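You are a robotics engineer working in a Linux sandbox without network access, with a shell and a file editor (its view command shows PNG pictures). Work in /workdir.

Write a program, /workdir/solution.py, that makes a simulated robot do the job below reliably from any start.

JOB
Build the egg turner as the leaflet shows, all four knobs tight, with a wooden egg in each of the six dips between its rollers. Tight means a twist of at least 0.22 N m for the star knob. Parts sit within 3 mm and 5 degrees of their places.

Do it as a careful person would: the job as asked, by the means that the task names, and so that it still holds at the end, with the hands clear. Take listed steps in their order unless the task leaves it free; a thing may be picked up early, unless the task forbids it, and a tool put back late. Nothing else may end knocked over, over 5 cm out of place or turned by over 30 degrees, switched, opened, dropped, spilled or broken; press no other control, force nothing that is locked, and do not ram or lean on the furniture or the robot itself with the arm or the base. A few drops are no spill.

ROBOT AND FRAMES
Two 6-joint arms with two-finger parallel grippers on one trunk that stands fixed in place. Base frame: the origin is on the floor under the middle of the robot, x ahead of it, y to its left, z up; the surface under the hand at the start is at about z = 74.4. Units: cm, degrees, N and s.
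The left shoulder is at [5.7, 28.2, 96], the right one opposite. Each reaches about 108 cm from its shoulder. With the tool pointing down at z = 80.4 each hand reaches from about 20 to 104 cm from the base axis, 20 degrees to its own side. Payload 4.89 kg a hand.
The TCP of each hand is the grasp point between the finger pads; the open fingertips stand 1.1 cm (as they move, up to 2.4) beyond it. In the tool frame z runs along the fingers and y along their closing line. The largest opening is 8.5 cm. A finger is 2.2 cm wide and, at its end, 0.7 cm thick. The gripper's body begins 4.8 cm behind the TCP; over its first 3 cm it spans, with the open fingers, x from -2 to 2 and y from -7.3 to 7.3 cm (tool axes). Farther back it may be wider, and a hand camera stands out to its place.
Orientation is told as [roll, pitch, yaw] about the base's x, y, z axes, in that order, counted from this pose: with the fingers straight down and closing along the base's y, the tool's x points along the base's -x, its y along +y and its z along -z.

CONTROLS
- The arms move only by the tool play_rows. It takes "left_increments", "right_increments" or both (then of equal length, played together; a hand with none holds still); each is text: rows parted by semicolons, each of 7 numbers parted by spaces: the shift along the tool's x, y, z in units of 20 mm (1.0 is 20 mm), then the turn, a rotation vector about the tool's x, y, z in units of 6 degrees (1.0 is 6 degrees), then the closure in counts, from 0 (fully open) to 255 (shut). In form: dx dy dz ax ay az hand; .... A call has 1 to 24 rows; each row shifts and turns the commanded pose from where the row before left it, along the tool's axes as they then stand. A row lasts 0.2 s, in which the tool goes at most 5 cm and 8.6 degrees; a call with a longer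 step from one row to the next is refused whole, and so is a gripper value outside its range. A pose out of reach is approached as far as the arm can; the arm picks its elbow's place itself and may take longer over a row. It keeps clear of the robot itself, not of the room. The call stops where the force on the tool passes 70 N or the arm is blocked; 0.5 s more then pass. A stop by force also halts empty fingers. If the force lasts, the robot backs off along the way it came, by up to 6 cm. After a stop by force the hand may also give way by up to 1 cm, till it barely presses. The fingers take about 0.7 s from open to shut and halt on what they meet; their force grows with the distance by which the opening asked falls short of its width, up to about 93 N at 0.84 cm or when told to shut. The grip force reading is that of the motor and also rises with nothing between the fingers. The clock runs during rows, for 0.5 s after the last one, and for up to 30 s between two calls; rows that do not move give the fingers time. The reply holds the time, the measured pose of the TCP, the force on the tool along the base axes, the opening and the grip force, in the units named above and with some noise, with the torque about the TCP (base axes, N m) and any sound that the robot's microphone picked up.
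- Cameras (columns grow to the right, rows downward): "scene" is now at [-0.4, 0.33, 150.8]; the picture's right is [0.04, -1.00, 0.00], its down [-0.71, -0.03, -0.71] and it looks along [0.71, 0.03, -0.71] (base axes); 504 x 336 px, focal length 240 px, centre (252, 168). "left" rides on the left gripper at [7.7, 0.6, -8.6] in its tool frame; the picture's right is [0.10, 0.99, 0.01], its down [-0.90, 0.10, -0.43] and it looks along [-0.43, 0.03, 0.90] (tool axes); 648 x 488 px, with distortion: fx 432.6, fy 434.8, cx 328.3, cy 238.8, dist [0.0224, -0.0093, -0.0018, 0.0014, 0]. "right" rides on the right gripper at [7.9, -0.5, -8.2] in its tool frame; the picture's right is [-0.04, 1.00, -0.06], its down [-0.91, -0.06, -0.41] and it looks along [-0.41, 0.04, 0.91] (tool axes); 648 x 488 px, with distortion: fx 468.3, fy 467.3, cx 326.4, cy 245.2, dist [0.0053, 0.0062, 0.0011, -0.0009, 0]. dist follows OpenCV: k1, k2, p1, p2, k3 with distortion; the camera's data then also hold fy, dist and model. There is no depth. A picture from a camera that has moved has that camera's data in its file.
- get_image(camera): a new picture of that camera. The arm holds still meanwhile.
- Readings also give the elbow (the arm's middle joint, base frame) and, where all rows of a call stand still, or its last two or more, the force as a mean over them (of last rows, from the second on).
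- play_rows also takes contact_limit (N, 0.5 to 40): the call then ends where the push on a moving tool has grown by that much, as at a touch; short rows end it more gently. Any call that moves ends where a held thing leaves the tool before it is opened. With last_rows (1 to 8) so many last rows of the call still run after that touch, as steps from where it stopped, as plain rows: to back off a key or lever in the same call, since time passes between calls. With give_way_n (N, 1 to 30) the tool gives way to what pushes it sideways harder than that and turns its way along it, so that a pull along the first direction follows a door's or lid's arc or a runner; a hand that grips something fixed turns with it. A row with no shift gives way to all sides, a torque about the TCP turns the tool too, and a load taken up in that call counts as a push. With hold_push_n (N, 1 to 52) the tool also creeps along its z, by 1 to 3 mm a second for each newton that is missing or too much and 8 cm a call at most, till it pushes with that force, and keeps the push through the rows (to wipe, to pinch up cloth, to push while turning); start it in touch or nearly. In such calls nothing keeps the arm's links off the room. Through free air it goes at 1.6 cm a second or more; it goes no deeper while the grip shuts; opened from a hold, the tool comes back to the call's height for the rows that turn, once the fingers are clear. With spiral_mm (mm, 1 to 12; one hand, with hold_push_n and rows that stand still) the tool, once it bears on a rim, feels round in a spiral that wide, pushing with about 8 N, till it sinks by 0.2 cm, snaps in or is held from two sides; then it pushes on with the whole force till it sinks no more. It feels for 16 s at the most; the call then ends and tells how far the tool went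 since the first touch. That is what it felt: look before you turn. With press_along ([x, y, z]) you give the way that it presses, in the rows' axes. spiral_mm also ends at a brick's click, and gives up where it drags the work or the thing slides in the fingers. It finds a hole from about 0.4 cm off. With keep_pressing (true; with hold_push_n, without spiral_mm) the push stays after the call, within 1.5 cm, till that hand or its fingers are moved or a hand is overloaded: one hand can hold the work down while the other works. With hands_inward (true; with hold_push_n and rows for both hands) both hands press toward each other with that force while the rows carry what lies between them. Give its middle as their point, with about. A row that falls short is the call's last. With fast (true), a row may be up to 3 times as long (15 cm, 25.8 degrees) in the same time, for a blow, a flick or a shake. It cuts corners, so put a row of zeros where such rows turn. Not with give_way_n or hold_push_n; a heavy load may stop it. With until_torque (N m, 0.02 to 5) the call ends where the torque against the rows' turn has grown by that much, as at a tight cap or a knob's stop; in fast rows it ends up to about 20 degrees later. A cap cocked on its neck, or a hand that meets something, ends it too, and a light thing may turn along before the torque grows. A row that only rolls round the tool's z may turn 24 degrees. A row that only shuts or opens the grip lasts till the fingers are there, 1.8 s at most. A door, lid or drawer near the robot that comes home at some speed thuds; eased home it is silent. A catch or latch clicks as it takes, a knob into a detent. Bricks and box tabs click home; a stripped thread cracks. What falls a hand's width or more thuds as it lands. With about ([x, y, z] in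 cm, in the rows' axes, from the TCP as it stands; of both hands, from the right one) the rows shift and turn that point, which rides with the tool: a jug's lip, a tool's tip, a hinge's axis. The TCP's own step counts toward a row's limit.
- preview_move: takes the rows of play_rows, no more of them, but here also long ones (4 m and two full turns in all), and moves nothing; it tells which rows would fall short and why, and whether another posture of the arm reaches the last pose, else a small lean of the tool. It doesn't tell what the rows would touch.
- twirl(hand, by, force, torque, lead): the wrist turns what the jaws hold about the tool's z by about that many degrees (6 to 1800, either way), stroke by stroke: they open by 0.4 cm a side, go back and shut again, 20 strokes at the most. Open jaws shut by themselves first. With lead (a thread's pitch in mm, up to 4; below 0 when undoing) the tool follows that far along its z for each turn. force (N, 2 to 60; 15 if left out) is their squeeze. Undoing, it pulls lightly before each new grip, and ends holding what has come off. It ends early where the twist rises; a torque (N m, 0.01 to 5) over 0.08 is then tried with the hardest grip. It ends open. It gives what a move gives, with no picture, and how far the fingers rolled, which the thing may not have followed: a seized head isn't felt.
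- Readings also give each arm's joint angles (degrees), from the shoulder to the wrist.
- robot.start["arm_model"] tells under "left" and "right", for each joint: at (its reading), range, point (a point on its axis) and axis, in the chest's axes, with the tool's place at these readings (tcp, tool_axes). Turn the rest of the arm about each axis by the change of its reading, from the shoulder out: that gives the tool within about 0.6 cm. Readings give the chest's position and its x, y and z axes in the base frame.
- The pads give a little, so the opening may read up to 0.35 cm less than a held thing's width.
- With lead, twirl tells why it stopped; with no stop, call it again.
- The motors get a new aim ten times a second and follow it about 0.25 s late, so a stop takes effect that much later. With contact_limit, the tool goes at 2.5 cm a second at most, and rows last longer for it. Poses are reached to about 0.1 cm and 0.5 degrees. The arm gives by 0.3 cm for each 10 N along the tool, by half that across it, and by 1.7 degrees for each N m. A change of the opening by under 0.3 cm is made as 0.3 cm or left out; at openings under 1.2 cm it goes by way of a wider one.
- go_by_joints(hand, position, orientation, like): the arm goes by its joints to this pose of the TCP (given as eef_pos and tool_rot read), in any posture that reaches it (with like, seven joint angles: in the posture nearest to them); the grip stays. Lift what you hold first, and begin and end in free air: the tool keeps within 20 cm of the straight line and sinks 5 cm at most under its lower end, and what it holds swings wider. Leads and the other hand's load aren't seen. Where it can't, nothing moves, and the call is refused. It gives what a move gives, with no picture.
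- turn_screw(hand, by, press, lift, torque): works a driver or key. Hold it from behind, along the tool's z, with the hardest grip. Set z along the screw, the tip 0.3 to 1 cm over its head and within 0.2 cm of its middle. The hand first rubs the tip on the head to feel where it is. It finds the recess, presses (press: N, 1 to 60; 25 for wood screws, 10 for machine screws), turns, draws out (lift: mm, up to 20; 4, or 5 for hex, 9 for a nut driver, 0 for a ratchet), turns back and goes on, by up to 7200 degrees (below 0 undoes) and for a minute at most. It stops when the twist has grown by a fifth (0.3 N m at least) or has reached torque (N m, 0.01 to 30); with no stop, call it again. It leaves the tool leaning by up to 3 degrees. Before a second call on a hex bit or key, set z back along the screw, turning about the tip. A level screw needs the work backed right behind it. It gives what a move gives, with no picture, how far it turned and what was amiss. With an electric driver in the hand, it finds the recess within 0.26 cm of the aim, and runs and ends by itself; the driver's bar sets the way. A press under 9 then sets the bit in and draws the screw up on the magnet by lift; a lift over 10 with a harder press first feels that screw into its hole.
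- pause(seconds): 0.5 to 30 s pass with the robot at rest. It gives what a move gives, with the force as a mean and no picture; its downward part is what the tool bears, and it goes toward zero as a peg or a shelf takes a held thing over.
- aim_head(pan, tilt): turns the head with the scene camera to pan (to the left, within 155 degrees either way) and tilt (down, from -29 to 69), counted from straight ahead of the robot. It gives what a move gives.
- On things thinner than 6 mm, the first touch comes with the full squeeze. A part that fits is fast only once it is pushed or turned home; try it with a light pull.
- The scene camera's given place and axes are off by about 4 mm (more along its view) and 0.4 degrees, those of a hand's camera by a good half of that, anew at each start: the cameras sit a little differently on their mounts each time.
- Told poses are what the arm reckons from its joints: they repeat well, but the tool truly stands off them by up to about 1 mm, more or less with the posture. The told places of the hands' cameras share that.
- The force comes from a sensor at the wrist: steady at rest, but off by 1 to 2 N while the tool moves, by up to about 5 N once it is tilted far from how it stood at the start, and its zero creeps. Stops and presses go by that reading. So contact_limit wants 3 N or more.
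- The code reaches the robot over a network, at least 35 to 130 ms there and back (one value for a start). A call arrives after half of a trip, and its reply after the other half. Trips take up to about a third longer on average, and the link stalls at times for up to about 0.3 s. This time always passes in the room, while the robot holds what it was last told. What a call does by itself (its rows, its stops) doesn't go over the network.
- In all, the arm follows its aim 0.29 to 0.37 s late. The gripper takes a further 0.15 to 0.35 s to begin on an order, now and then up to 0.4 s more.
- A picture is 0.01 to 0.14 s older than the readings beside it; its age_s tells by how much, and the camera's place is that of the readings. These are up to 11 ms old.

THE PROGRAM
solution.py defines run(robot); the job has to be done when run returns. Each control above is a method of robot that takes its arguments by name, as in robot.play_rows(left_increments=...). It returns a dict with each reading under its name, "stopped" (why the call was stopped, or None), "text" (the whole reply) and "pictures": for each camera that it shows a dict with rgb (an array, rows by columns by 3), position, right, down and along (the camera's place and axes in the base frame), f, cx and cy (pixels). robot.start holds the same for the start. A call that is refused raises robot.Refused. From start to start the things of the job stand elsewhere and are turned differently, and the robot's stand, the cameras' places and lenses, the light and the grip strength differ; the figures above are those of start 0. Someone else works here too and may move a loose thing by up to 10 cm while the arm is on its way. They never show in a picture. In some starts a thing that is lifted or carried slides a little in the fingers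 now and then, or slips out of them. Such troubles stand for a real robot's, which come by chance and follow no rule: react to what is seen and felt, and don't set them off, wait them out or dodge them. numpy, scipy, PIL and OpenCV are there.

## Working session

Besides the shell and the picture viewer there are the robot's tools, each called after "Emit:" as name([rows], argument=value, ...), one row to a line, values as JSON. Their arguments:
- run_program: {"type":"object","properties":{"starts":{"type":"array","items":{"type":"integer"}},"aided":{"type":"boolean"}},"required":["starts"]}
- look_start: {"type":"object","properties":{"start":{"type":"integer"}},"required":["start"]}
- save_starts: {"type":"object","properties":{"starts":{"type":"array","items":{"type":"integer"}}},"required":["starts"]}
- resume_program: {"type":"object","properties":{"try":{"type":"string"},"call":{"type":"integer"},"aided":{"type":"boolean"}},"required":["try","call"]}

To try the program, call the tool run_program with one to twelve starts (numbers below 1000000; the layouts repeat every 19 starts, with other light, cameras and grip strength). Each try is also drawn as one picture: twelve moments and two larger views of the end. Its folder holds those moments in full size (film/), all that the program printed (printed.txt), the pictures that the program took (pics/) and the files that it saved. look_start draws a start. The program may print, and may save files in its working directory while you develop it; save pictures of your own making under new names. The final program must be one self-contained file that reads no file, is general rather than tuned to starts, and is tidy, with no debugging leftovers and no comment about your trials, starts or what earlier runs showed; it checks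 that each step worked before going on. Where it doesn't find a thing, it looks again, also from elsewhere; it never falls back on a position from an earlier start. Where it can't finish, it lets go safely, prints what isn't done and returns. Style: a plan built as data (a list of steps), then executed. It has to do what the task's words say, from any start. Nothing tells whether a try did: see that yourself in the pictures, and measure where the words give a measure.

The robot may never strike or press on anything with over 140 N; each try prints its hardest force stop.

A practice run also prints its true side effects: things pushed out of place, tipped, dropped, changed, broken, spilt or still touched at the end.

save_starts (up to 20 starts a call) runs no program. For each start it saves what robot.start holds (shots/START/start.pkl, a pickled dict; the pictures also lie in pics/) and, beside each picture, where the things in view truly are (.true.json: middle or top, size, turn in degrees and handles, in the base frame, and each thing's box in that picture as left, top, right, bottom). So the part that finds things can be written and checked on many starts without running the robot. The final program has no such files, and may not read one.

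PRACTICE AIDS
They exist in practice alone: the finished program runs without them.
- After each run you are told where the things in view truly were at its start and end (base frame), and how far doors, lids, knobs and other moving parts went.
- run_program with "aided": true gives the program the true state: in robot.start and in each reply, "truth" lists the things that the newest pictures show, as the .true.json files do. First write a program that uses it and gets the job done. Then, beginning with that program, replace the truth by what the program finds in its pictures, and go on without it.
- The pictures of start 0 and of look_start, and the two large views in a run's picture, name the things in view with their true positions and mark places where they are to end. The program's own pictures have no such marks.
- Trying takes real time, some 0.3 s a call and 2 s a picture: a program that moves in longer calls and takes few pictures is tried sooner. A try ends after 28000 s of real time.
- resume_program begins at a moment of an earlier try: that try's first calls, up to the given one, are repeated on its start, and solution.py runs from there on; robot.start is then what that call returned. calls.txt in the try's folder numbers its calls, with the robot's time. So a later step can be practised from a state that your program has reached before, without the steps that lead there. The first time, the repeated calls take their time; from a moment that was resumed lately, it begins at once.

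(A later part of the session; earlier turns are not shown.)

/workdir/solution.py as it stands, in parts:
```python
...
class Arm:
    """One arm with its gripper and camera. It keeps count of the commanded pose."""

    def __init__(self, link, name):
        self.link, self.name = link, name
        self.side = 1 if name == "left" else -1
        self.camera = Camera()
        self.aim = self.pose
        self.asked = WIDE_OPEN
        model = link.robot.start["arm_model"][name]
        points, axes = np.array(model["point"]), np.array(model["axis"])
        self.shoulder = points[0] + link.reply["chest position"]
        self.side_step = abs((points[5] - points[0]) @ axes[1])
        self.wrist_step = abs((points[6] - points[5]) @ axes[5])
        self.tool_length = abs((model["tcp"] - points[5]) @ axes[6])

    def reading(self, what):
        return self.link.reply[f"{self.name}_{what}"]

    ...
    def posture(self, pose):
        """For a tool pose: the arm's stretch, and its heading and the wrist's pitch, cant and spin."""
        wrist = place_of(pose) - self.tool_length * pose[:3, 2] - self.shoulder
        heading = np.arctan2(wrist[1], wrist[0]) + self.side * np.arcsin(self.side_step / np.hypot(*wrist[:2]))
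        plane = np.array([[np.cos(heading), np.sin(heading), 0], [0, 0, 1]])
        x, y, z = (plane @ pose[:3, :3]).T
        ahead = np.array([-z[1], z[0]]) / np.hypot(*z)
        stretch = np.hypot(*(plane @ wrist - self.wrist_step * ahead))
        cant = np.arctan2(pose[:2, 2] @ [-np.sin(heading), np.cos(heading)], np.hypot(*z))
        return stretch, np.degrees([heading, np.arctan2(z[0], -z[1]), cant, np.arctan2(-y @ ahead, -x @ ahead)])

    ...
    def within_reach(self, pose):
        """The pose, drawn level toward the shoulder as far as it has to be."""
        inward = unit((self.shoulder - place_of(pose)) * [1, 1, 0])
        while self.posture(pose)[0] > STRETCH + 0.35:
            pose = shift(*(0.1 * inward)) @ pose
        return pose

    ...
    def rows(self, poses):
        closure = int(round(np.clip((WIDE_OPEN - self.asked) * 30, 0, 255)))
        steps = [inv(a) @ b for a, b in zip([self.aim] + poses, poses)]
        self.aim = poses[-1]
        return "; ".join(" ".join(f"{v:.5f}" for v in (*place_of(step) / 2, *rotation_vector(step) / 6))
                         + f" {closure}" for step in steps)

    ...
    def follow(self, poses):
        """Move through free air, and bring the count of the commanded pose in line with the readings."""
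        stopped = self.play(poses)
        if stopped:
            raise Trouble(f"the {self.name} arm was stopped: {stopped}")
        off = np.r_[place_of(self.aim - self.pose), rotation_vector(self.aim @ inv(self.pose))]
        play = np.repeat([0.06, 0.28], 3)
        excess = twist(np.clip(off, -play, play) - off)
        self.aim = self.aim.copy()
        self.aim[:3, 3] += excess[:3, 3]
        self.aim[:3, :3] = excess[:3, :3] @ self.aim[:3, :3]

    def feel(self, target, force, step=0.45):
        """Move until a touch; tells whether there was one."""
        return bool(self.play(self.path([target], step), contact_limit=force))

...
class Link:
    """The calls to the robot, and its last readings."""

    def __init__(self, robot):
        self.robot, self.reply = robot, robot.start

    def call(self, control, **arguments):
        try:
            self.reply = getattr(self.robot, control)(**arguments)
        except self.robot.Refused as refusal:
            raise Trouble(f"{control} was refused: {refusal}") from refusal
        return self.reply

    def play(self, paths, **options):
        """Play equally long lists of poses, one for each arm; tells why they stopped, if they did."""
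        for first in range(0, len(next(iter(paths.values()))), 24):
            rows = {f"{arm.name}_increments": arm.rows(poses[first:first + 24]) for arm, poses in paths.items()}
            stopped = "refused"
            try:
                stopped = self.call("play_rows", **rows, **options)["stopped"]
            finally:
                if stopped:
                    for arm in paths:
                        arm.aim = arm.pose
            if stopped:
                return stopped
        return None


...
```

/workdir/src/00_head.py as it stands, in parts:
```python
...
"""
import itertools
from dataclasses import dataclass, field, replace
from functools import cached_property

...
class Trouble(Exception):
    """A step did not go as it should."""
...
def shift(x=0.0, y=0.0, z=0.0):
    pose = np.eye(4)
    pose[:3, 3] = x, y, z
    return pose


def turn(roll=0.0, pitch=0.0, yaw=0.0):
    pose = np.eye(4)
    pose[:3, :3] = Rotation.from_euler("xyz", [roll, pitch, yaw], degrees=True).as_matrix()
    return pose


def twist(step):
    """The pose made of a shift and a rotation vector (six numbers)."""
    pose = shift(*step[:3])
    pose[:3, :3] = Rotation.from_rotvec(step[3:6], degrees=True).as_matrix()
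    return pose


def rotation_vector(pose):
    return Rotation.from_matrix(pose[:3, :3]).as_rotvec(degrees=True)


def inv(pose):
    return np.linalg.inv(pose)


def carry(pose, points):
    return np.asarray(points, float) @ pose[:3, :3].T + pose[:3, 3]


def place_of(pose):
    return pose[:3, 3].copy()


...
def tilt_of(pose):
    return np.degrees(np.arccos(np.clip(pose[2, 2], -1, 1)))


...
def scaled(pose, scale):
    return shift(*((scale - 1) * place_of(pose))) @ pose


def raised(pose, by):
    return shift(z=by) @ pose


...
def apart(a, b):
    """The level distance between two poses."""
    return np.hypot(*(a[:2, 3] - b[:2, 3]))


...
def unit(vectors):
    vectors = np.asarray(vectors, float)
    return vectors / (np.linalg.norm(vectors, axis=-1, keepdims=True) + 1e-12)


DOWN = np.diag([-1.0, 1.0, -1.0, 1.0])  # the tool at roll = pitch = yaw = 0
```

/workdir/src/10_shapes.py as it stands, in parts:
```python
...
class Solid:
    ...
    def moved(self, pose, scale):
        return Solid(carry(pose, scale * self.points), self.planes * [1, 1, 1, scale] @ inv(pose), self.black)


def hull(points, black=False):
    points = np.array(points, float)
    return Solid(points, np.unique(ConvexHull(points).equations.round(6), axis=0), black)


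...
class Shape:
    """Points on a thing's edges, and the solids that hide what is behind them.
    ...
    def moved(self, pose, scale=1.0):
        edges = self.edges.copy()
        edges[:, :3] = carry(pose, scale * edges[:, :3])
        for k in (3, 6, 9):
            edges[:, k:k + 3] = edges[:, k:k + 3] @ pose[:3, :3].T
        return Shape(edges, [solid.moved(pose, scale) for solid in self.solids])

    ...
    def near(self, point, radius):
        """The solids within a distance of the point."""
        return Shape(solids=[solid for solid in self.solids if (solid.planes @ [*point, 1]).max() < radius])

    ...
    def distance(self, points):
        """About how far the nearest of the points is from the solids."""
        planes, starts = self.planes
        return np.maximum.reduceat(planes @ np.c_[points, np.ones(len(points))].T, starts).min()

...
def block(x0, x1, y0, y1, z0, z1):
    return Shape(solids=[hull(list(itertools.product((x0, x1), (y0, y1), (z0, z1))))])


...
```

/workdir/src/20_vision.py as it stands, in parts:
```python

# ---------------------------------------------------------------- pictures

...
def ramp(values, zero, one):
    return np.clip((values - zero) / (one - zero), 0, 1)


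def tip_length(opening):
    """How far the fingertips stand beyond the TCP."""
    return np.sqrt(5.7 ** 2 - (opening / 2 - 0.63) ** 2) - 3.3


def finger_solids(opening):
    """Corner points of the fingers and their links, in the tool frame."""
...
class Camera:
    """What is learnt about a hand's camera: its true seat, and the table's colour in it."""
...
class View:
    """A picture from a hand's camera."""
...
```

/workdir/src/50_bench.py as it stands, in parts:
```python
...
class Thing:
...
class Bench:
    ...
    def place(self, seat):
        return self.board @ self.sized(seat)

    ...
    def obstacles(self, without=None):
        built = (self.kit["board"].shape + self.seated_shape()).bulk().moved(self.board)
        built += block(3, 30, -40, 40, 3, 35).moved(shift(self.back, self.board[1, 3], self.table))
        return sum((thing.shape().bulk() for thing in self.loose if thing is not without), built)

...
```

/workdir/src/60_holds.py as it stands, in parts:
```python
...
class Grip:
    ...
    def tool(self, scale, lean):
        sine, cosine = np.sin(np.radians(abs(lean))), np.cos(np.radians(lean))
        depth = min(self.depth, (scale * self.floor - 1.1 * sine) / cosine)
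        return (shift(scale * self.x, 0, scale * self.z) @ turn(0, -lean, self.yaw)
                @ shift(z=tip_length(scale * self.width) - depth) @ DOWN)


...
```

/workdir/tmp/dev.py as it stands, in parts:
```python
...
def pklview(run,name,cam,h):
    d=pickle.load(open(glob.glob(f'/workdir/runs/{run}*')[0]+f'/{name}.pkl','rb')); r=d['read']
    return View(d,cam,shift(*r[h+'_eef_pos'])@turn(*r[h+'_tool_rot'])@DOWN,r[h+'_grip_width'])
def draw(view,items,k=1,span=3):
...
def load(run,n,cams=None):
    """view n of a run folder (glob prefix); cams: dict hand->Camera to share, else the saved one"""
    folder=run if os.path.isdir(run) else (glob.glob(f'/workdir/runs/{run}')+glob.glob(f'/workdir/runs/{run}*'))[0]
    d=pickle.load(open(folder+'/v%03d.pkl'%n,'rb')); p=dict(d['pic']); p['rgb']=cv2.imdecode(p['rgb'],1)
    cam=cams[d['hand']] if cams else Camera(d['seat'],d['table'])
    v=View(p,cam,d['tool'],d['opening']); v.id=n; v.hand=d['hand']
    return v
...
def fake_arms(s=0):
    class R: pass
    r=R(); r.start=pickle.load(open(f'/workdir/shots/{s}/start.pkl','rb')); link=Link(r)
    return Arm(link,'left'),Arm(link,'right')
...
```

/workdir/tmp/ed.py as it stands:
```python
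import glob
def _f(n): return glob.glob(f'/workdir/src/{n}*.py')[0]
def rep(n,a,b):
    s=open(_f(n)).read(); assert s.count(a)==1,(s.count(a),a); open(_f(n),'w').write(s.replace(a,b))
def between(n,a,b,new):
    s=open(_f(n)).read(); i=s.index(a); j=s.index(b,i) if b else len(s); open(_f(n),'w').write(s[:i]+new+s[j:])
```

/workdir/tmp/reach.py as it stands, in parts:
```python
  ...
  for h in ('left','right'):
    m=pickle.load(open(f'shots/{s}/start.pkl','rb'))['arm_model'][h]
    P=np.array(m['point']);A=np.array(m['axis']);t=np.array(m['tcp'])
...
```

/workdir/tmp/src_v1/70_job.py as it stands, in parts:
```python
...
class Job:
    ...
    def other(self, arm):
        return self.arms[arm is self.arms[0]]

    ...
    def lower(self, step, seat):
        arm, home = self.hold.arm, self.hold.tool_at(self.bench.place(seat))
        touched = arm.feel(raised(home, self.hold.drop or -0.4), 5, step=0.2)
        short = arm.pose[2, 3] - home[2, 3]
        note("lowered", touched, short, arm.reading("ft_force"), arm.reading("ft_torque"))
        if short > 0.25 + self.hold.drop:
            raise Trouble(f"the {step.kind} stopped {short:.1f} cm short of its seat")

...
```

```bash
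cd /workdir && grep -v "truth held" runs/021_start4/printed.txt | cut -c1-150 | sed -n '1,40p;95,150p'
```

```text
c36 v13 == CHECKPOINT rail clock 79.00
c36 v13 hold rail [0 -9.70 1.80 0] left <-7.91 0.00 4.10 | 0.00 0.00 0.00> 0 1.10 -0.39
c39 v14 follow rail 0.94 252 <-0.07 0.03 0.00 | 0.00 0.00 0.04>
c41 v15 follow rail 0.89 160 <-0.02 0.02 0.00 | 0.00 0.00 0.03>
c44 v15 width 1.89 1.87 84.00
c48 v16 in hand 0.82 133 <-0.04 -0.01 0.15 | 0.00 3.85 0.00>
c49 v17    own <0.00 -0.02 0.04 | 0.00 -0.28 -0.09>
c49 v17 in hand 0.99 88 <0.00 -0.03 0.03 | -0.00 0.00 -0.00>
c49 v17 board 0.98 0.97 127 <-0.01 -0.01 0.00 | 0.00 0.00 -0.05>
c51 v18 in hand 0.99 89 <-0.00 -0.00 0.03 | 0.00 0.00 0.00>
c54 v18 lowered True 0.16 [0.20 -0.50 0.50] [0.18 0.05 -0.08]
c55 v18 draw 3.10 False [4.30 0.00 -2.20]
c60 v20 board 0.83 0.78 130 <-0.06 0.38 0.00 | 0.00 0.00 1.05>
c60 v20 seated rail 0.82 458 <-0.05 -0.09 -0.04 | -0.00 0.06 -0.03>
c60 v20 == CHECKPOINT rail clock 162.00
c60 v20 hold rail [0 6.90 1.80 0] left <-11.86 0.00 4.10 | 0.00 0.00 0.00> 0 1.10 0.31
c62 v21 follow rail 1.00 196 <0.05 -0.00 0.00 | 0.00 0.00 0.02>
c64 v22 follow rail 0.99 131 <0.04 -0.02 0.00 | 0.00 0.00 -0.02>
c67 v22 width 1.89 1.87 80.50
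c71 v23 in hand 0.84 179 <-0.04 0.02 0.03 | 0.00 -0.06 0.00>
c72 v24    own <0.06 0.04 -0.01 | -0.00 -0.64 0.05>
c72 v24 in hand 0.96 57 <0.06 0.05 0.00 | 0.00 0.00 0.00>
c72 v24 board 0.74 0.97 110 <0.07 -0.01 0.00 | 0.00 0.00 -0.04>
c74 v25 in hand 0.96 57 <-0.01 -0.04 0.00 | 0.00 0.00 0.00>
c77 v25 lowered True 0.05 [0.40 -0.30 -0.10] [0.14 0.04 -0.04]
c82 v27 board 0.82 0.86 225 <-0.00 0.01 0.00 | 0.00 0.00 0.03>
c82 v27 seated rail 0.82 409 <0.06 0.06 -0.06 | 0.00 0.06 0.08>
c82 v27 == CHECKPOINT roller clock 205.90
c82 v27 hold roller [-9.30 -1.40 4.70 90] right <-4.06 0.00 1.29 | 0.00 -18.00 0.00> 0 1.10 0.28
c85 v28 follow roller 0.96 153 <-0.04 -0.02 0.04 | -0.00 -0.11 0.06>
c87 v29 follow roller 0.90 140 <0.01 -0.00 0.02 | 0.00 -0.05 -0.02>
c90 v29 width 3.72 3.78 81.30
c93 v30 in hand 0.87 89 <0.01 0.01 0.11 | 0.00 0.48 0.00>
c94 v31    own <-0.04 0.02 0.00 | -0.00 -0.59 0.07>
c94 v31 in hand 0.73 54 <-0.04 0.03 0.00 | 0.00 0.00 0.00>
c94 v31 board 0.92 0.96 150 <-0.02 -0.01 0.00 | 0.00 0.00 -0.13>
c96 v32 in hand 0.86 56 <0.07 0.01 0.01 | -0.00 0.00 -0.00>
c98 v32 lowered True 0.16 [1.00 0.70 -1.00] [-0.14 0.27 -0.05]
c103 v34 board 0.86 0.84 160 <0.02 -0.02 0.00 | 0.00 0.00 -0.08>
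c103 v34 seated roller 0.90 263 <0.14 -0.02 -0.08 | 0.00 0.02 0.06>
c202 v69 in hand 0.99 70 <-0.00 -0.01 -0.00 | 0.00 0.00 0.00>
c202 v69 board 0.94 0.84 37 <-0.07 0.00 0.00 | 0.00 0.00 -0.02>
c204 v70 in hand 0.94 69 <-0.03 -0.02 0.00 | 0.00 0.00 0.00>
c206 v70 lowered False 0.68 [0.10 -0.70 -0.30] [0.12 0.03 0.03]
c211 v72 board 0.84 0.85 125 <-0.02 -0.04 0.00 | 0.00 0.00 0.10>
c211 v72 seated strip 0.96 343 <0.09 0.07 -0.01 | -0.00 -0.01 0.01>
c211 v72 == CHECKPOINT strip clock 467.30
c211 v72 hold strip [0 6.90 5.40 0] left <-13.52 0.00 2.61 | 0.00 0.00 0.00> 0 1.10 0.42
c213 v73 follow strip 0.97 173 <-0.00 -0.00 -0.00 | 0.00 0.00 0.06>
c215 v74 follow strip 0.89 114 <0.04 0.00 0.00 | 0.00 0.00 -0.02>
c218 v74 width 1.89 1.87 66.00
c221 v75 in hand 1.00 120 <0.03 -0.04 0.05 | 0.00 0.18 0.00>
c222 v76    own <-0.01 -0.01 -0.00 | -0.00 0.41 -0.01>
c222 v76 in hand 0.63 43 <0.00 -0.01 -0.00 | 0.00 0.00 0.00>
c222 v76 board 0.84 0.89 102 <0.06 0.03 0.00 | 0.00 0.00 -0.02>
c224 v77 in hand 0.69 42 <-0.02 0.02 -0.00 | 0.00 0.00 -0.00>
c226 v77 lowered True 0.08 [0.30 0.00 0.40] [0.08 0.04 -0.06]
c231 v79 board 0.78 0.70 225 <0.01 0.01 0.00 | 0.00 0.00 0.02>
c231 v79 seated strip 0.88 257 <0.13 0.01 -0.03 | 0.00 0.07 0.06>
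c231 v79 == CHECKPOINT knob clock 502.90
c231 v79 hold knob [-13.50 6.90 6.50 0] left <0.00 0.00 3.57 | 0.00 0.00 0.00> 90 1.10 -0.55
c233 v80 follow knob 0.96 47 <-0.03 0.03 0.00 | 0.00 0.00 0.11>
c235 v81 follow knob 0.90 49 <0.02 -0.03 0.00 | 0.00 0.00 0.06>
c238 v81 width 2.67 2.76 44.20
c241 v82 in hand 0.00 0 <0.00 0.00 0.00 | 0.00 0.00 -0.00>
c242 v83    own <-0.01 -0.00 0.01 | -0.00 0.38 -0.00>
c242 v83 in hand 0.58 28 <0.01 -0.00 0.00 | 0.00 0.00 -0.00>
c242 v83 board 0.89 0.84 117 <0.01 0.00 0.00 | 0.00 0.00 0.02>
c244 v84 in hand 0.61 28 <-0.01 0.01 -0.00 | 0.00 0.00 -0.00>
c247 v84 touch 0.69 0.30
c248 v84 turned 0.67 -0.10
c249 v84 pull 0.67 -2.50
c250 v84 stroke 180 <0.00 0.00 3.57 | 0.00 0.00 120.00>
c302 v84 stop 2160 -0.11 [-1.30 0.10 0.80] 2.73
c303 v84    torque 0.06
c304 v84    torque 0.18
c305 v84    torque 0.11
c306 v84    torque 0.24
c307 v84    torque 0.26
c308 v84    torque 0.36
c309 v84    torque 0.28
c310 v84    torque 0.44
c310 v84 tight 2160 0.44 [-0.90 -0.20 0.40] 2.73
c315 v86 board 0.78 0.68 186 <-0.01 -0.01 0.00 | 0.00 0.00 0.02>
c315 v86 seated knob 0.78 108 <-0.02 0.01 0.02 | 0.00 0.03 0.42>
c315 v86 == CHECKPOINT knob clock 711.20
c315 v86 hold knob [-13.50 -9.70 6.50 0] left <0.00 0.00 3.57 | 0.00 0.00 0.00> 90 1.10 -0.55
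c317 v87 follow knob 0.96 47 <0.01 -0.00 0.00 | 0.00 0.00 0.41>
c319 v88 follow knob 0.88 50 <-0.04 0.02 0.00 | 0.00 0.00 0.07>
c322 v88 width 2.67 2.76 47.60
c325 v89 in hand 0.00 0 <0.00 -0.00 0.00 | -0.00 0.00 0.00>
c326 v90    own <-0.00 -0.00 0.01 | -0.00 0.19 -0.00>
c326 v90 in hand 0.60 28 <0.01 -0.00 0.00 | -0.00 0.00 0.00>
c326 v90 board 0.92 0.95 114 <-0.02 0.01 0.00 | 0.00 0.00 -0.02>
c328 v91 in hand 0.64 28 <-0.01 0.01 0.00 | -0.00 0.00 0.00>
c331 v91 touch 0.73 0.60
```

```bash
cd /workdir && grep -v "truth held" runs/021_start4/printed.txt | cut -c1-150 | sed -n '151,240p' | grep -E "touch|turned|pull|stroke|stop|torque|tight|hold|TROUBLE"; sed -n '300,312p' runs/021_start4/calls.txt | cut -c1-200
```

```text
c332 v91 turned 0.71 1.20
c333 v91 pull 0.71 -3.20
c334 v91 stroke 180 <0.00 0.00 3.57 | 0.00 0.00 120.00>
c386 v91 stop 2160 -0.14 [-0.60 2.40 0.50] 2.67
c387 v91    torque 0.10
c388 v91    torque 0.19
c389 v91    torque 0.18
c390 v91    torque 0.21
c391 v91    torque 0.26
c392 v91    torque 0.26
c393 v91    torque 0.38
c393 v91 tight 2160 0.38 [0.90 0.10 0.30] 2.73
c398 v93 hold knob [13.50 6.90 6.50 0] left <-0.26 0.46 3.49 | 0.00 -18.00 -60.00> 135 1.10 0.26
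c414 v98 touch 0.66 1.40
c415 v98 turned 0.61 0.80
c416 v98 pull 0.61 -0.50
c419 v98 touch 0.40 3.40
c420 v98 turned 0.63 4.20
c421 v98 pull 0.75 -0.50
c424 v98 touch 0.40 17.40
c425 v98 turned 1.00 17.70
c426 v98 pull 1.79 17.10
c429 v98 touch 0.68 0.70
c430 v98 turned 0.65 -0.20
c431 v98 pull 0.65 -1.90
c432 v98 stroke 60 <-0.53 0.00 3.49 | 0.00 -18.00 0.00>
c584 v98 stop 2220 -0.04 [3.50 0.70 -0.90] 2.73
c585 v98    torque 0.15
c586 v98    torque 0.23
c587 v98    torque 0.27
c588 v98    torque 0.26
c592 v98 stop 2280 -0.20 [-0.50 -0.20 -0.70] 2.73
c593 v98    torque 0.25
c594 v98    torque 0.30
c595 v98    torque 0.37
c596 v98    torque 0.44
c596 v98 tight 2280 0.44 [-1.70 3.50 0.20] 2.67
c601 v100 hold knob [13.50 -9.70 6.50 0] right <0.00 0.00 3.57 | 0.00 0.00 0.00> 105 1.10 -0.55
c618 v105 touch 0.83 -0.10
c619 v105 turned 0.80 1.40
c620 v105 pull 0.80 -2.20
c621 v105 stroke 180 <0.00 0.00 3.57 | 0.00 0.00 120.00>
c673 v105 stop 2160 -0.14 [0.60 0.80 0.90] 2.67
c674 v105    torque 0.13
c675 v105    torque 0.13
c676 v105    torque 0.22
c677 v105    torque 0.21
c678 v105    torque 0.30
c679 v105    torque 0.33
c680 v105    torque 0.39
c680 v105 tight 2160 0.39 [-1.40 -0.50 2.20] 2.73
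c685 v107 hold bar [0 9.40 6.30 0] left <-0.00 -0.39 4.25 | 0.00 -12.00 90.00> 0 1.10 0.82
c688 v108 TROUBLE the bar is no longer where it was
c705 v116 hold bar [0 9.40 6.30 0] left <-0.00 -0.39 4.25 | 0.00 -12.00 90.00> 0 1.10 0.82
300 690.9 s play_rows
301 692.5 s play_rows
302 696.4 s play_rows
303 697.5 s play_rows
304 698.7 s play_rows
305 699.9 s play_rows
306 701.0 s play_rows
307 702.2 s play_rows
308 703.4 s play_rows
309 704.7 s play_rows
310 705.9 s play_rows
311 707.5 s play_rows
312 709.5 s play_rows
```

```bash
cd /workdir && rm -rf tmp/src_v2 && cp -r src tmp/src_v2 && cat > src/30_arm.py <<'EOF'
# ---------------------------------------------------------------- arms

WIDE_OPEN = 8.52
STRETCH = 81.0       # how far the wrist may get from the shoulder's axis
SPIN = 172.0         # how far the last joint may turn either way


def stance(x, y, z, lean=0.0, yaw=0.0):
    """A pose of the tool, pointing down or leaning ahead."""
    return shift(x, y, z) @ turn(0, -lean, yaw) @ DOWN


def backed(tool, by):
    """The tool's pose, drawn back as steeply upward as the pads allow."""
    return shift(*(by * unit([0, 0, 1] - tool[2, 1] * tool[:3, 1]))) @ tool


class Link:
    """The calls to the robot, and its last readings."""

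    def __init__(self, robot):
        self.robot, self.reply = robot, robot.start

    def call(self, control, **arguments):
        try:
            self.reply = getattr(self.robot, control)(**arguments)
        except self.robot.Refused as refusal:
            raise Trouble(f"{control} was refused: {refusal}") from refusal
        return self.reply


class Arm:
    """One arm with its gripper and camera. It keeps count of the commanded pose."""

    def __init__(self, link, name):
        self.link, self.name = link, name
        self.side = 1 if name == "left" else -1
        self.camera = Camera()
        self.aim = self.pose
        self.asked = WIDE_OPEN
        self.hold = None
        self.rest = stance(49, 41 * self.side, 104, 46, -46 * self.side)  # out of the way, facing the board
        model = link.robot.start["arm_model"][name]
        points, axes = np.array(model["point"]), np.array(model["axis"])
        self.shoulder = points[0] + link.reply["chest position"]
        self.side_step = abs((points[5] - points[0]) @ axes[1])
        self.wrist_step = abs((points[6] - points[5]) @ axes[5])
        self.tool_length = abs((model["tcp"] - points[5]) @ axes[6])

    def reading(self, what):
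        return self.link.reply[f"{self.name}_{what}"]

    @property
    def pose(self):
        return shift(*self.reading("eef_pos")) @ turn(*self.reading("tool_rot")) @ DOWN

    @property
    def opening(self):
        return self.reading("grip_width")

    def wrist(self, pose):
        return pose[:3, 3] - self.tool_length * pose[:3, 2]

    def posture(self, pose):
        """For a tool pose: the arm's stretch, and its heading and the wrist's pitch, cant and spin."""
        wrist = self.wrist(pose) - self.shoulder
        sideways = np.arcsin(min(1, self.side_step / np.hypot(*wrist[:2])))
        heading = np.arctan2(wrist[1], wrist[0]) + self.side * sideways
        plane = np.array([[np.cos(heading), np.sin(heading), 0], [0, 0, 1]])
        x, y, z = (plane @ pose[:3, :3]).T
        ahead = np.array([-z[1], z[0]]) / np.hypot(*z)
        stretch = np.hypot(*(plane @ wrist - self.wrist_step * ahead))
        cant = np.arctan2(pose[:2, 2] @ [-np.sin(heading), np.cos(heading)], np.hypot(*z))
        return stretch, np.degrees([heading, np.arctan2(z[0], -z[1]), cant, np.arctan2(-y @ ahead, -x @ ahead)])

    def reaches(self, pose):
        stretch, (_, pitch, cant, spin) = self.posture(pose)
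        return 25 < stretch < STRETCH and -80 < pitch < 115 and abs(cant) < 66 and abs(spin) < SPIN

    def within_reach(self, pose):
        """The pose, drawn level toward the shoulder as far as it has to be."""
        inward = unit((self.shoulder - self.wrist(pose)) * [1, 1, 0])
        while self.posture(pose)[0] > STRETCH + 0.35:
            pose = shift(*(0.1 * inward)) @ pose
        return pose

    def line(self, start, end, step):
        """Poses from start to end, a row apart, along which the wrist's joints turn evenly."""
        first, last = (np.r_[place_of(pose), self.posture(pose)[1]] for pose in (start, end))
        count = int(np.linalg.norm(place_of(end - start)) / step) + 1
        while True:
            poses = [self.within_reach(shift(x, y, z) @ turn(cant, -pitch, heading) @ turn(yaw=spin) @ DOWN)
                     for x, y, z, heading, pitch, cant, spin in np.linspace(first, last, count + 1)]
            longest = max(max(np.linalg.norm(place_of(a - b)) / 4.8, angle_between(a, b) / 8.3)
                          for a, b in zip(poses, poses[1:]))
            if longest <= 1:
                return poses[1:]
            count = int(count * longest) + 1

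    def path(self, waypoints, step):
        poses = [self.aim]
        for waypoint in waypoints:
            if len(poses) == 1 or not np.allclose(waypoint, poses[-1], atol=1e-3):
                poses += self.line(poses[-1], self.within_reach(waypoint), step)
        return poses[1:]

    def rows(self, poses):
        closure = int(round(np.clip((WIDE_OPEN - self.asked) * 30, 0, 255)))
        steps = [inv(a) @ b for a, b in zip([self.aim] + poses, poses)]
        return "; ".join(" ".join(f"{v:.5f}" for v in (*place_of(step) / 2, *rotation_vector(step) / 6))
                         + f" {closure}" for step in steps)

    def play(self, poses, **options):
        """Play the poses as rows; tells why they were stopped, if they were."""
        for first in range(0, len(poses), 24):
            batch = poses[first:first + 24]
            stopped = self.link.call("play_rows", **{f"{self.name}_increments": self.rows(batch)}, **options)["stopped"]
            self.aim = self.pose if stopped else batch[-1]
            if self.hold and ("left the tool" in (stopped or "") or self.opening < self.asked + 0.12):
                lost, self.hold = self.hold, None
                raise Trouble(f"the {lost.kind.name} slipped out of the fingers")
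            if stopped:
                return stopped
        return None

    def go(self, *waypoints, step=4.0):
        """Move through free air, and bring the count of the commanded pose in line with the readings."""
        stopped = self.play(self.path(waypoints, step))
        if stopped:
            raise Trouble(f"the {self.name} arm was stopped: {stopped}")
        off = np.r_[place_of(self.aim - self.pose), rotation_vector(self.aim @ inv(self.pose))]
        play = np.repeat([0.06, 0.28], 3)
        excess = twist(np.clip(off, -play, play) - off)
        self.aim = self.aim.copy()
        self.aim[:3, 3] += excess[:3, 3]
        self.aim[:3, :3] = excess[:3, :3] @ self.aim[:3, :3]

    def feel(self, target, force, step):
        """Move until a touch; tells whether there was one."""
        return bool(self.play(self.path([target], step), contact_limit=force))

    def load_at(self, pose):
        """Take one small step and stand; gives the upward force and the torque about the vertical."""
        self.play([pose] * 4)
        return self.reading("ft_force")[2], self.reading("ft_torque")[2]

    def grip(self, opening):
        self.asked = opening
        self.play([self.aim])
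        return self.opening

    def look(self):
        picture = self.link.robot.get_image(camera=self.name)["pictures"][self.name]
        return View(picture, self.camera, self.pose, self.opening)
EOF
python3 - <<'EOF'
exec(open('/workdir/tmp/ed.py').read())
rep('00','def inv(pose):','def angle_between(a, b):\n    return np.linalg.norm(rotation_vector(a @ inv(b)))\n\n\ndef inv(pose):')
rep('00','import itertools\n','import itertools\nfrom collections import Counter\n')
EOF
python3 - <<'EOF'
import pickle
s=pickle.load(open('/workdir/shots/0/start.pkl','rb')); print([k for k in s]); 
exec(open('/workdir/tmp/dev.py').read())
a=fake_arms()[0]; print(a.side_step,a.wrist_step,a.tool_length,a.shoulder)
EOF
grep -rh "mean" runs/0*/printed.txt | head -5 | cut -c1-400
```

```text
['stopped', 'text', 'clock', 'left_eef_pos', 'left_tool_rot', 'left_ft_force', 'left_ft_torque', 'left_grip_width', 'left_grasp_force', 'left_joint angles', 'left_elbow', 'right_eef_pos', 'right_tool_rot', 'right_ft_force', 'right_ft_torque', 'right_grip_width', 'right_grasp_force', 'right_joint angles', 'right_elbow', 'chest position', 'chest axes', 'head pan, tilt', 'pictures', 'arm_model']
13.405396 10.002815000000005 24.200044000000002 [ 5.97 42.01 96.01]
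left_mean force: [-0.14, -0.58, 0.48]
right_mean force: [0.17, 0.46, 0.54]
left_mean force: [-0.3, -0.55, 0.45]
left_mean force: [-0.21, -0.51, 0.49]
dict_keys(['stopped', 'text', 'clock', 'left_eef_pos', 'left_tool_rot', 'left_ft_force', 'left_mean force', 'left_ft_torque', 'left_grip_width', 'left_grasp_force', 'left_joint angles', 'left_elbow', 'right_eef_pos', 'right_tool_rot', 'right_ft_force', 'right_mean force', 'right_ft_torque', 'right_grip_width', 'right_grasp_force', 'right_joint angles', 'right_elbow', 'chest position', 'chest axes'
```

```bash
cd /workdir && python3 - <<'EOF'
exec(open('/workdir/tmp/ed.py').read())
between('30','    def load_at','    def grip','''    def load(self):
        """The upward force and the torque about the vertical, as means of several readings at rest."""
        loads = []
        for _ in range(3):
            self.link.call("pause", seconds=0.5)
            loads.append((self.reading("mean force")[2], self.reading("ft_torque")[2]))
        return np.mean(loads, 0)

''')
EOF
cat > src/60_holds.py <<'EOF'


# ---------------------------------------------------------------- choosing how to hold a part

HAND_OVER_COST = 5.0
STAND_OFF = 9.0      # from where one hand comes to take a part from the other
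SWING = 7.5          # the angle between the poses of a turning stroke


@dataclass
class Grip:
    """A way to take a part. Its frame lies between the pads, with y along their closing line and z toward the hand."""
    frame: np.ndarray
    width: float
    depth: float         # how far the fingertips pass the frame's origin
    floor: float         # how far their corners may pass it when the hand leans
    cost: float = 0.0
    drop: float = 0.0    # how far over its seat the part is let go, to keep the fingers clear
    leans: range = range(-48, 49, 6)

    def tool(self, scale, lean):
        sine, cosine = np.sin(np.radians(abs(lean))), np.cos(np.radians(lean))
        depth = min(self.depth, (scale * self.floor - 1.1 * sine) / cosine)
        return scaled(self.frame, scale) @ turn(pitch=-lean) @ shift(z=tip_length(scale * self.width) - depth) @ DOWN


@dataclass(eq=False)
class Hold:
    """How a hand holds a part."""
    arm: Arm
    kind: Kind
    grip: Grip
    tool: np.ndarray           # the tool's pose in the part's frame
    width: float
    origin: np.ndarray = None  # where the part was taken from


@dataclass(eq=False)
class Visit:
    """A hand's coming to a place of a part, to take it from there or to leave it there."""
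    hold: Hold
    thing: Thing
    opening: float
    tools: list      # the tool's poses there
    around: Shape
    strain: float    # what the visit costs at least

    @cached_property
    def cost(self):
        room = self.around.distance(np.vstack([carry(tool, gripper_points(self.opening)) for tool in self.tools]))
        return self.strain + 0.5 * ramp(room, 0.8, 0.3) + 3 * ramp(room, 0.3, 0) + 20 * ramp(room, 0, -0.8)


@dataclass
class Transfer:
    """A way to bring a thing to its seat. With a meeting, the thing changes hands at that pose."""
    taking: Visit
    leaving: Visit
    cost: float
    meeting: np.ndarray = None


def gripper_points(opening):
    """Points on the outside of the fingers, the gripper and its camera, in the tool frame."""
    half, tip = opening / 2, tip_length(opening)
    outline = [(1.1, half, tip), (1.1, half + 0.7, tip), (1.1, half + 1.5, tip - 0.7),
               (1.1, half + 1.6, tip - 2.0), (1.1, half + 1.8, tip - 3.4), (2.0, half + 2.4, tip - 4.8),
               (2.0, half / 2 + 5.2, -4.8), (2.0, 2.5, -4.8), (2.0, 0.0, -4.8)]
    fingers = [(x, side * y, z) for width, y, z in outline for x in (-width, 0, width) for side in (-1, 1)]
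    return np.array(fingers + list(itertools.product(np.arange(-8, 11.1, 1.0), (-2, 0, 2), (-8.0, -11.0))))


def gripper_shape(opening):
    fingers = Shape(solids=[hull(points) for points in finger_solids(opening)])
    return fingers + block(-4.5, 4.5, -5, 5, -30, -6) + block(-8, 11, -2.5, 2.5, -13, -7.5)


def list_holds(bench, arms, kind, grips):
    return [Hold(arm, kind, grip, grip.tool(bench.scale, lean), bench.scale * grip.width)
            for arm in arms for grip in grips for lean in grip.leans]


def list_visits(bench, holds, thing, gaps, rise, sweep=(0,), cost=0.0):
    """The visits that the arms can make to a thing, turning it through the sweep and lifting it by the rise."""
    around = bench.obstacles(without=thing).near(thing.middle(), 25)
    poses = [thing.pose @ turn(yaw=-angle) for angle in sweep]
    for hold in holds:
        arm, drop = hold.arm, 0 if thing in bench.loose else hold.grip.drop
        tools = [raised(pose @ hold.tool, drop) for pose in poses]
        tilt = tilt_of(tools[0] @ DOWN)
        if tilt > 55 or not all(arm.reaches(tool) for tool in [raised(tools[0], rise), *tools]):
            continue
        points = gripper_points(hold.width)
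        if (carry(tools[0], points)[:, 2] + 0.1 * (points[:, 2] - tip_length(hold.width))).min() > bench.table:
            stretch, (_, _, _, spin) = arm.posture(tools[0])
            strain = cost + hold.grip.cost + (tilt / 28) ** 2 + (spin / 280) ** 2 + 0.4 * ramp(stretch, 65, STRETCH)
            for gap in gaps:
                yield Visit(hold, thing, hold.width + 2 * gap, tools, around, strain + max(gaps) - gap)


def direct_transfer(takings, leavings):
    """The easiest transfer with one hand, or None."""
    by_hold = {}
    for leaving in leavings:
        by_hold.setdefault(leaving.hold, []).append(leaving)
    pairs = [(taking, leaving) for taking in takings for leaving in by_hold.get(taking.hold, ())]
    best = None
    for taking, leaving in sorted(pairs, key=lambda pair: pair[0].strain + pair[1].strain):
        if best and taking.strain + leaving.strain >= best.cost:
            break
        if not best or taking.cost + leaving.cost < best.cost:
            best = Transfer(taking, leaving, taking.cost + leaving.cost)
    return best


def find_meeting(giving, taking):
    """A pose of the part, high over the table, at which both hands can hold it and come and go; or None."""
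    def strain(pose):
        if not all(hold.arm.reaches(pose @ hold.tool) for hold in holds):
            return np.inf
        return sum(((hold.arm.posture(pose @ hold.tool)[1] / [180, 100, 66, 200]) ** 2).sum() for hold in holds)

    def way_is_free(pose, hold, other):
        arm, points = hold.arm, gripper_points(hold.width + 2.5)
        solids = (hold.kind.shape + gripper_shape(other.width).moved(other.tool)).moved(pose)
        waiting = pose @ hold.tool @ shift(z=-STAND_OFF)
        return arm.reaches(waiting) and all(arm.reaches(tool) and solids.distance(carry(tool, points)) > 2
                                            for tool in arm.line(arm.rest, waiting, 3))

    holds = giving, taking
    middle = shift(*(-place_of(giving.tool + taking.tool) / 2))
    turns = [turn(*angles) @ middle
             for angles in itertools.product(range(0, 360, 15), range(-75, 76, 15), range(0, 360, 15))]
    poses = [shift(x, 0, 112) @ pose for x in (56, 64) for pose in turns
             if all(hold.arm.side * hold.arm.wrist(pose @ hold.tool)[1] > 12 for hold in holds)]
    for cost, k in sorted((strain(pose), k) for k, pose in enumerate(poses))[:10]:
        if cost < np.inf and way_is_free(poses[k], giving, taking) and way_is_free(poses[k], taking, giving):
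            return poses[k]
    return None


def relayed_transfer(takings, leavings):
    """The easiest transfer from one hand to the other, or None."""
    def easiest(visits):
        """The few best visits with each arm and grip."""
        counts = Counter()
        for visit in sorted(visits, key=lambda visit: visit.cost):
            key = visit.hold.arm, id(visit.hold.grip)
            counts.update([visit.hold])
            if counts[visit.hold] == 1 and counts[key] < 4:
                counts.update([key])
                yield visit

    transfers, leavings = [], list(easiest(leavings))
    for taking in easiest(takings):
        first = taking.hold
        hand = gripper_shape(first.width + 0.6).moved(first.tool)
        for leaving in leavings:
            second = leaving.hold
            spread = np.linalg.norm(first.arm.wrist(first.tool) - second.arm.wrist(second.tool))
            if first.arm is not second.arm and spread > 28:
                room = hand.distance(carry(second.tool, gripper_points(second.width + 1.5)))
                if room > -0.1:
                    cost = HAND_OVER_COST + taking.cost + leaving.cost + 3 * ramp(room, 4, 0) + 3 * ramp(room, 0.3, 0)
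                    transfers.append(Transfer(taking, leaving, cost))
    for transfer in sorted(transfers, key=lambda transfer: transfer.cost)[:60]:
        transfer.meeting = find_meeting(transfer.taking.hold, transfer.leaving.hold)
        if transfer.meeting is not None:
            return transfer
    return None


def choose_transfer(bench, arms, step, seat, things, misses):
    """The easiest way to bring one of the things to the seat, or None. Tool poses that missed before are shunned."""
    kind = bench.kit[step.kind]
    holds, rescues = (list_holds(bench, arms, kind, grips) for grips in (step.grips, step.rescues))
    takings = [visit for thing in things for visit in list_visits(bench, holds + rescues, thing, (0.3, 0.55), 2.5)]
    for visit, miss in itertools.product(takings, misses):
        visit.strain += 3 * (apart(visit.tools[0], miss) < 1.5 and angle_between(visit.tools[0], miss) < 25)
    leavings = [visit for change, cost in step.turns
                for visit in list_visits(bench, holds, Thing(kind, bench.place(seat) @ change), (0.3,),
                                         step.hover * bench.scale, step.sweep, cost)]
    transfers = [direct_transfer(takings, leavings)]
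    if not transfers[0] or transfers[0].cost > HAND_OVER_COST:
        transfers.append(relayed_transfer(takings, leavings))
    return min(filter(None, transfers), key=lambda transfer: transfer.cost, default=None)


def choose_visit(bench, arms, grips, seat, yaws, spans):
    """The easiest visit to a seated part, to turn it clockwise by one of the spans."""
    kind = bench.seated[seat].kind
    holds, without = list_holds(bench, arms, kind, grips), bench.without(seat)
    visits = [visit for yaw in yaws for span in spans
              for visit in list_visits(without, holds, Thing(kind, bench.board @ bench.seated[seat].pose @ turn(yaw=yaw)),
                                       (0.55,), 3, np.arange(0, span + 1, SWING), -span / 100)]
    if not visits:
        raise Trouble(f"the {kind.name} is out of reach")
    return min(sorted(visits, key=lambda visit: visit.strain)[:200], key=lambda visit: visit.cost)
EOF
```

```text
(no output)
```

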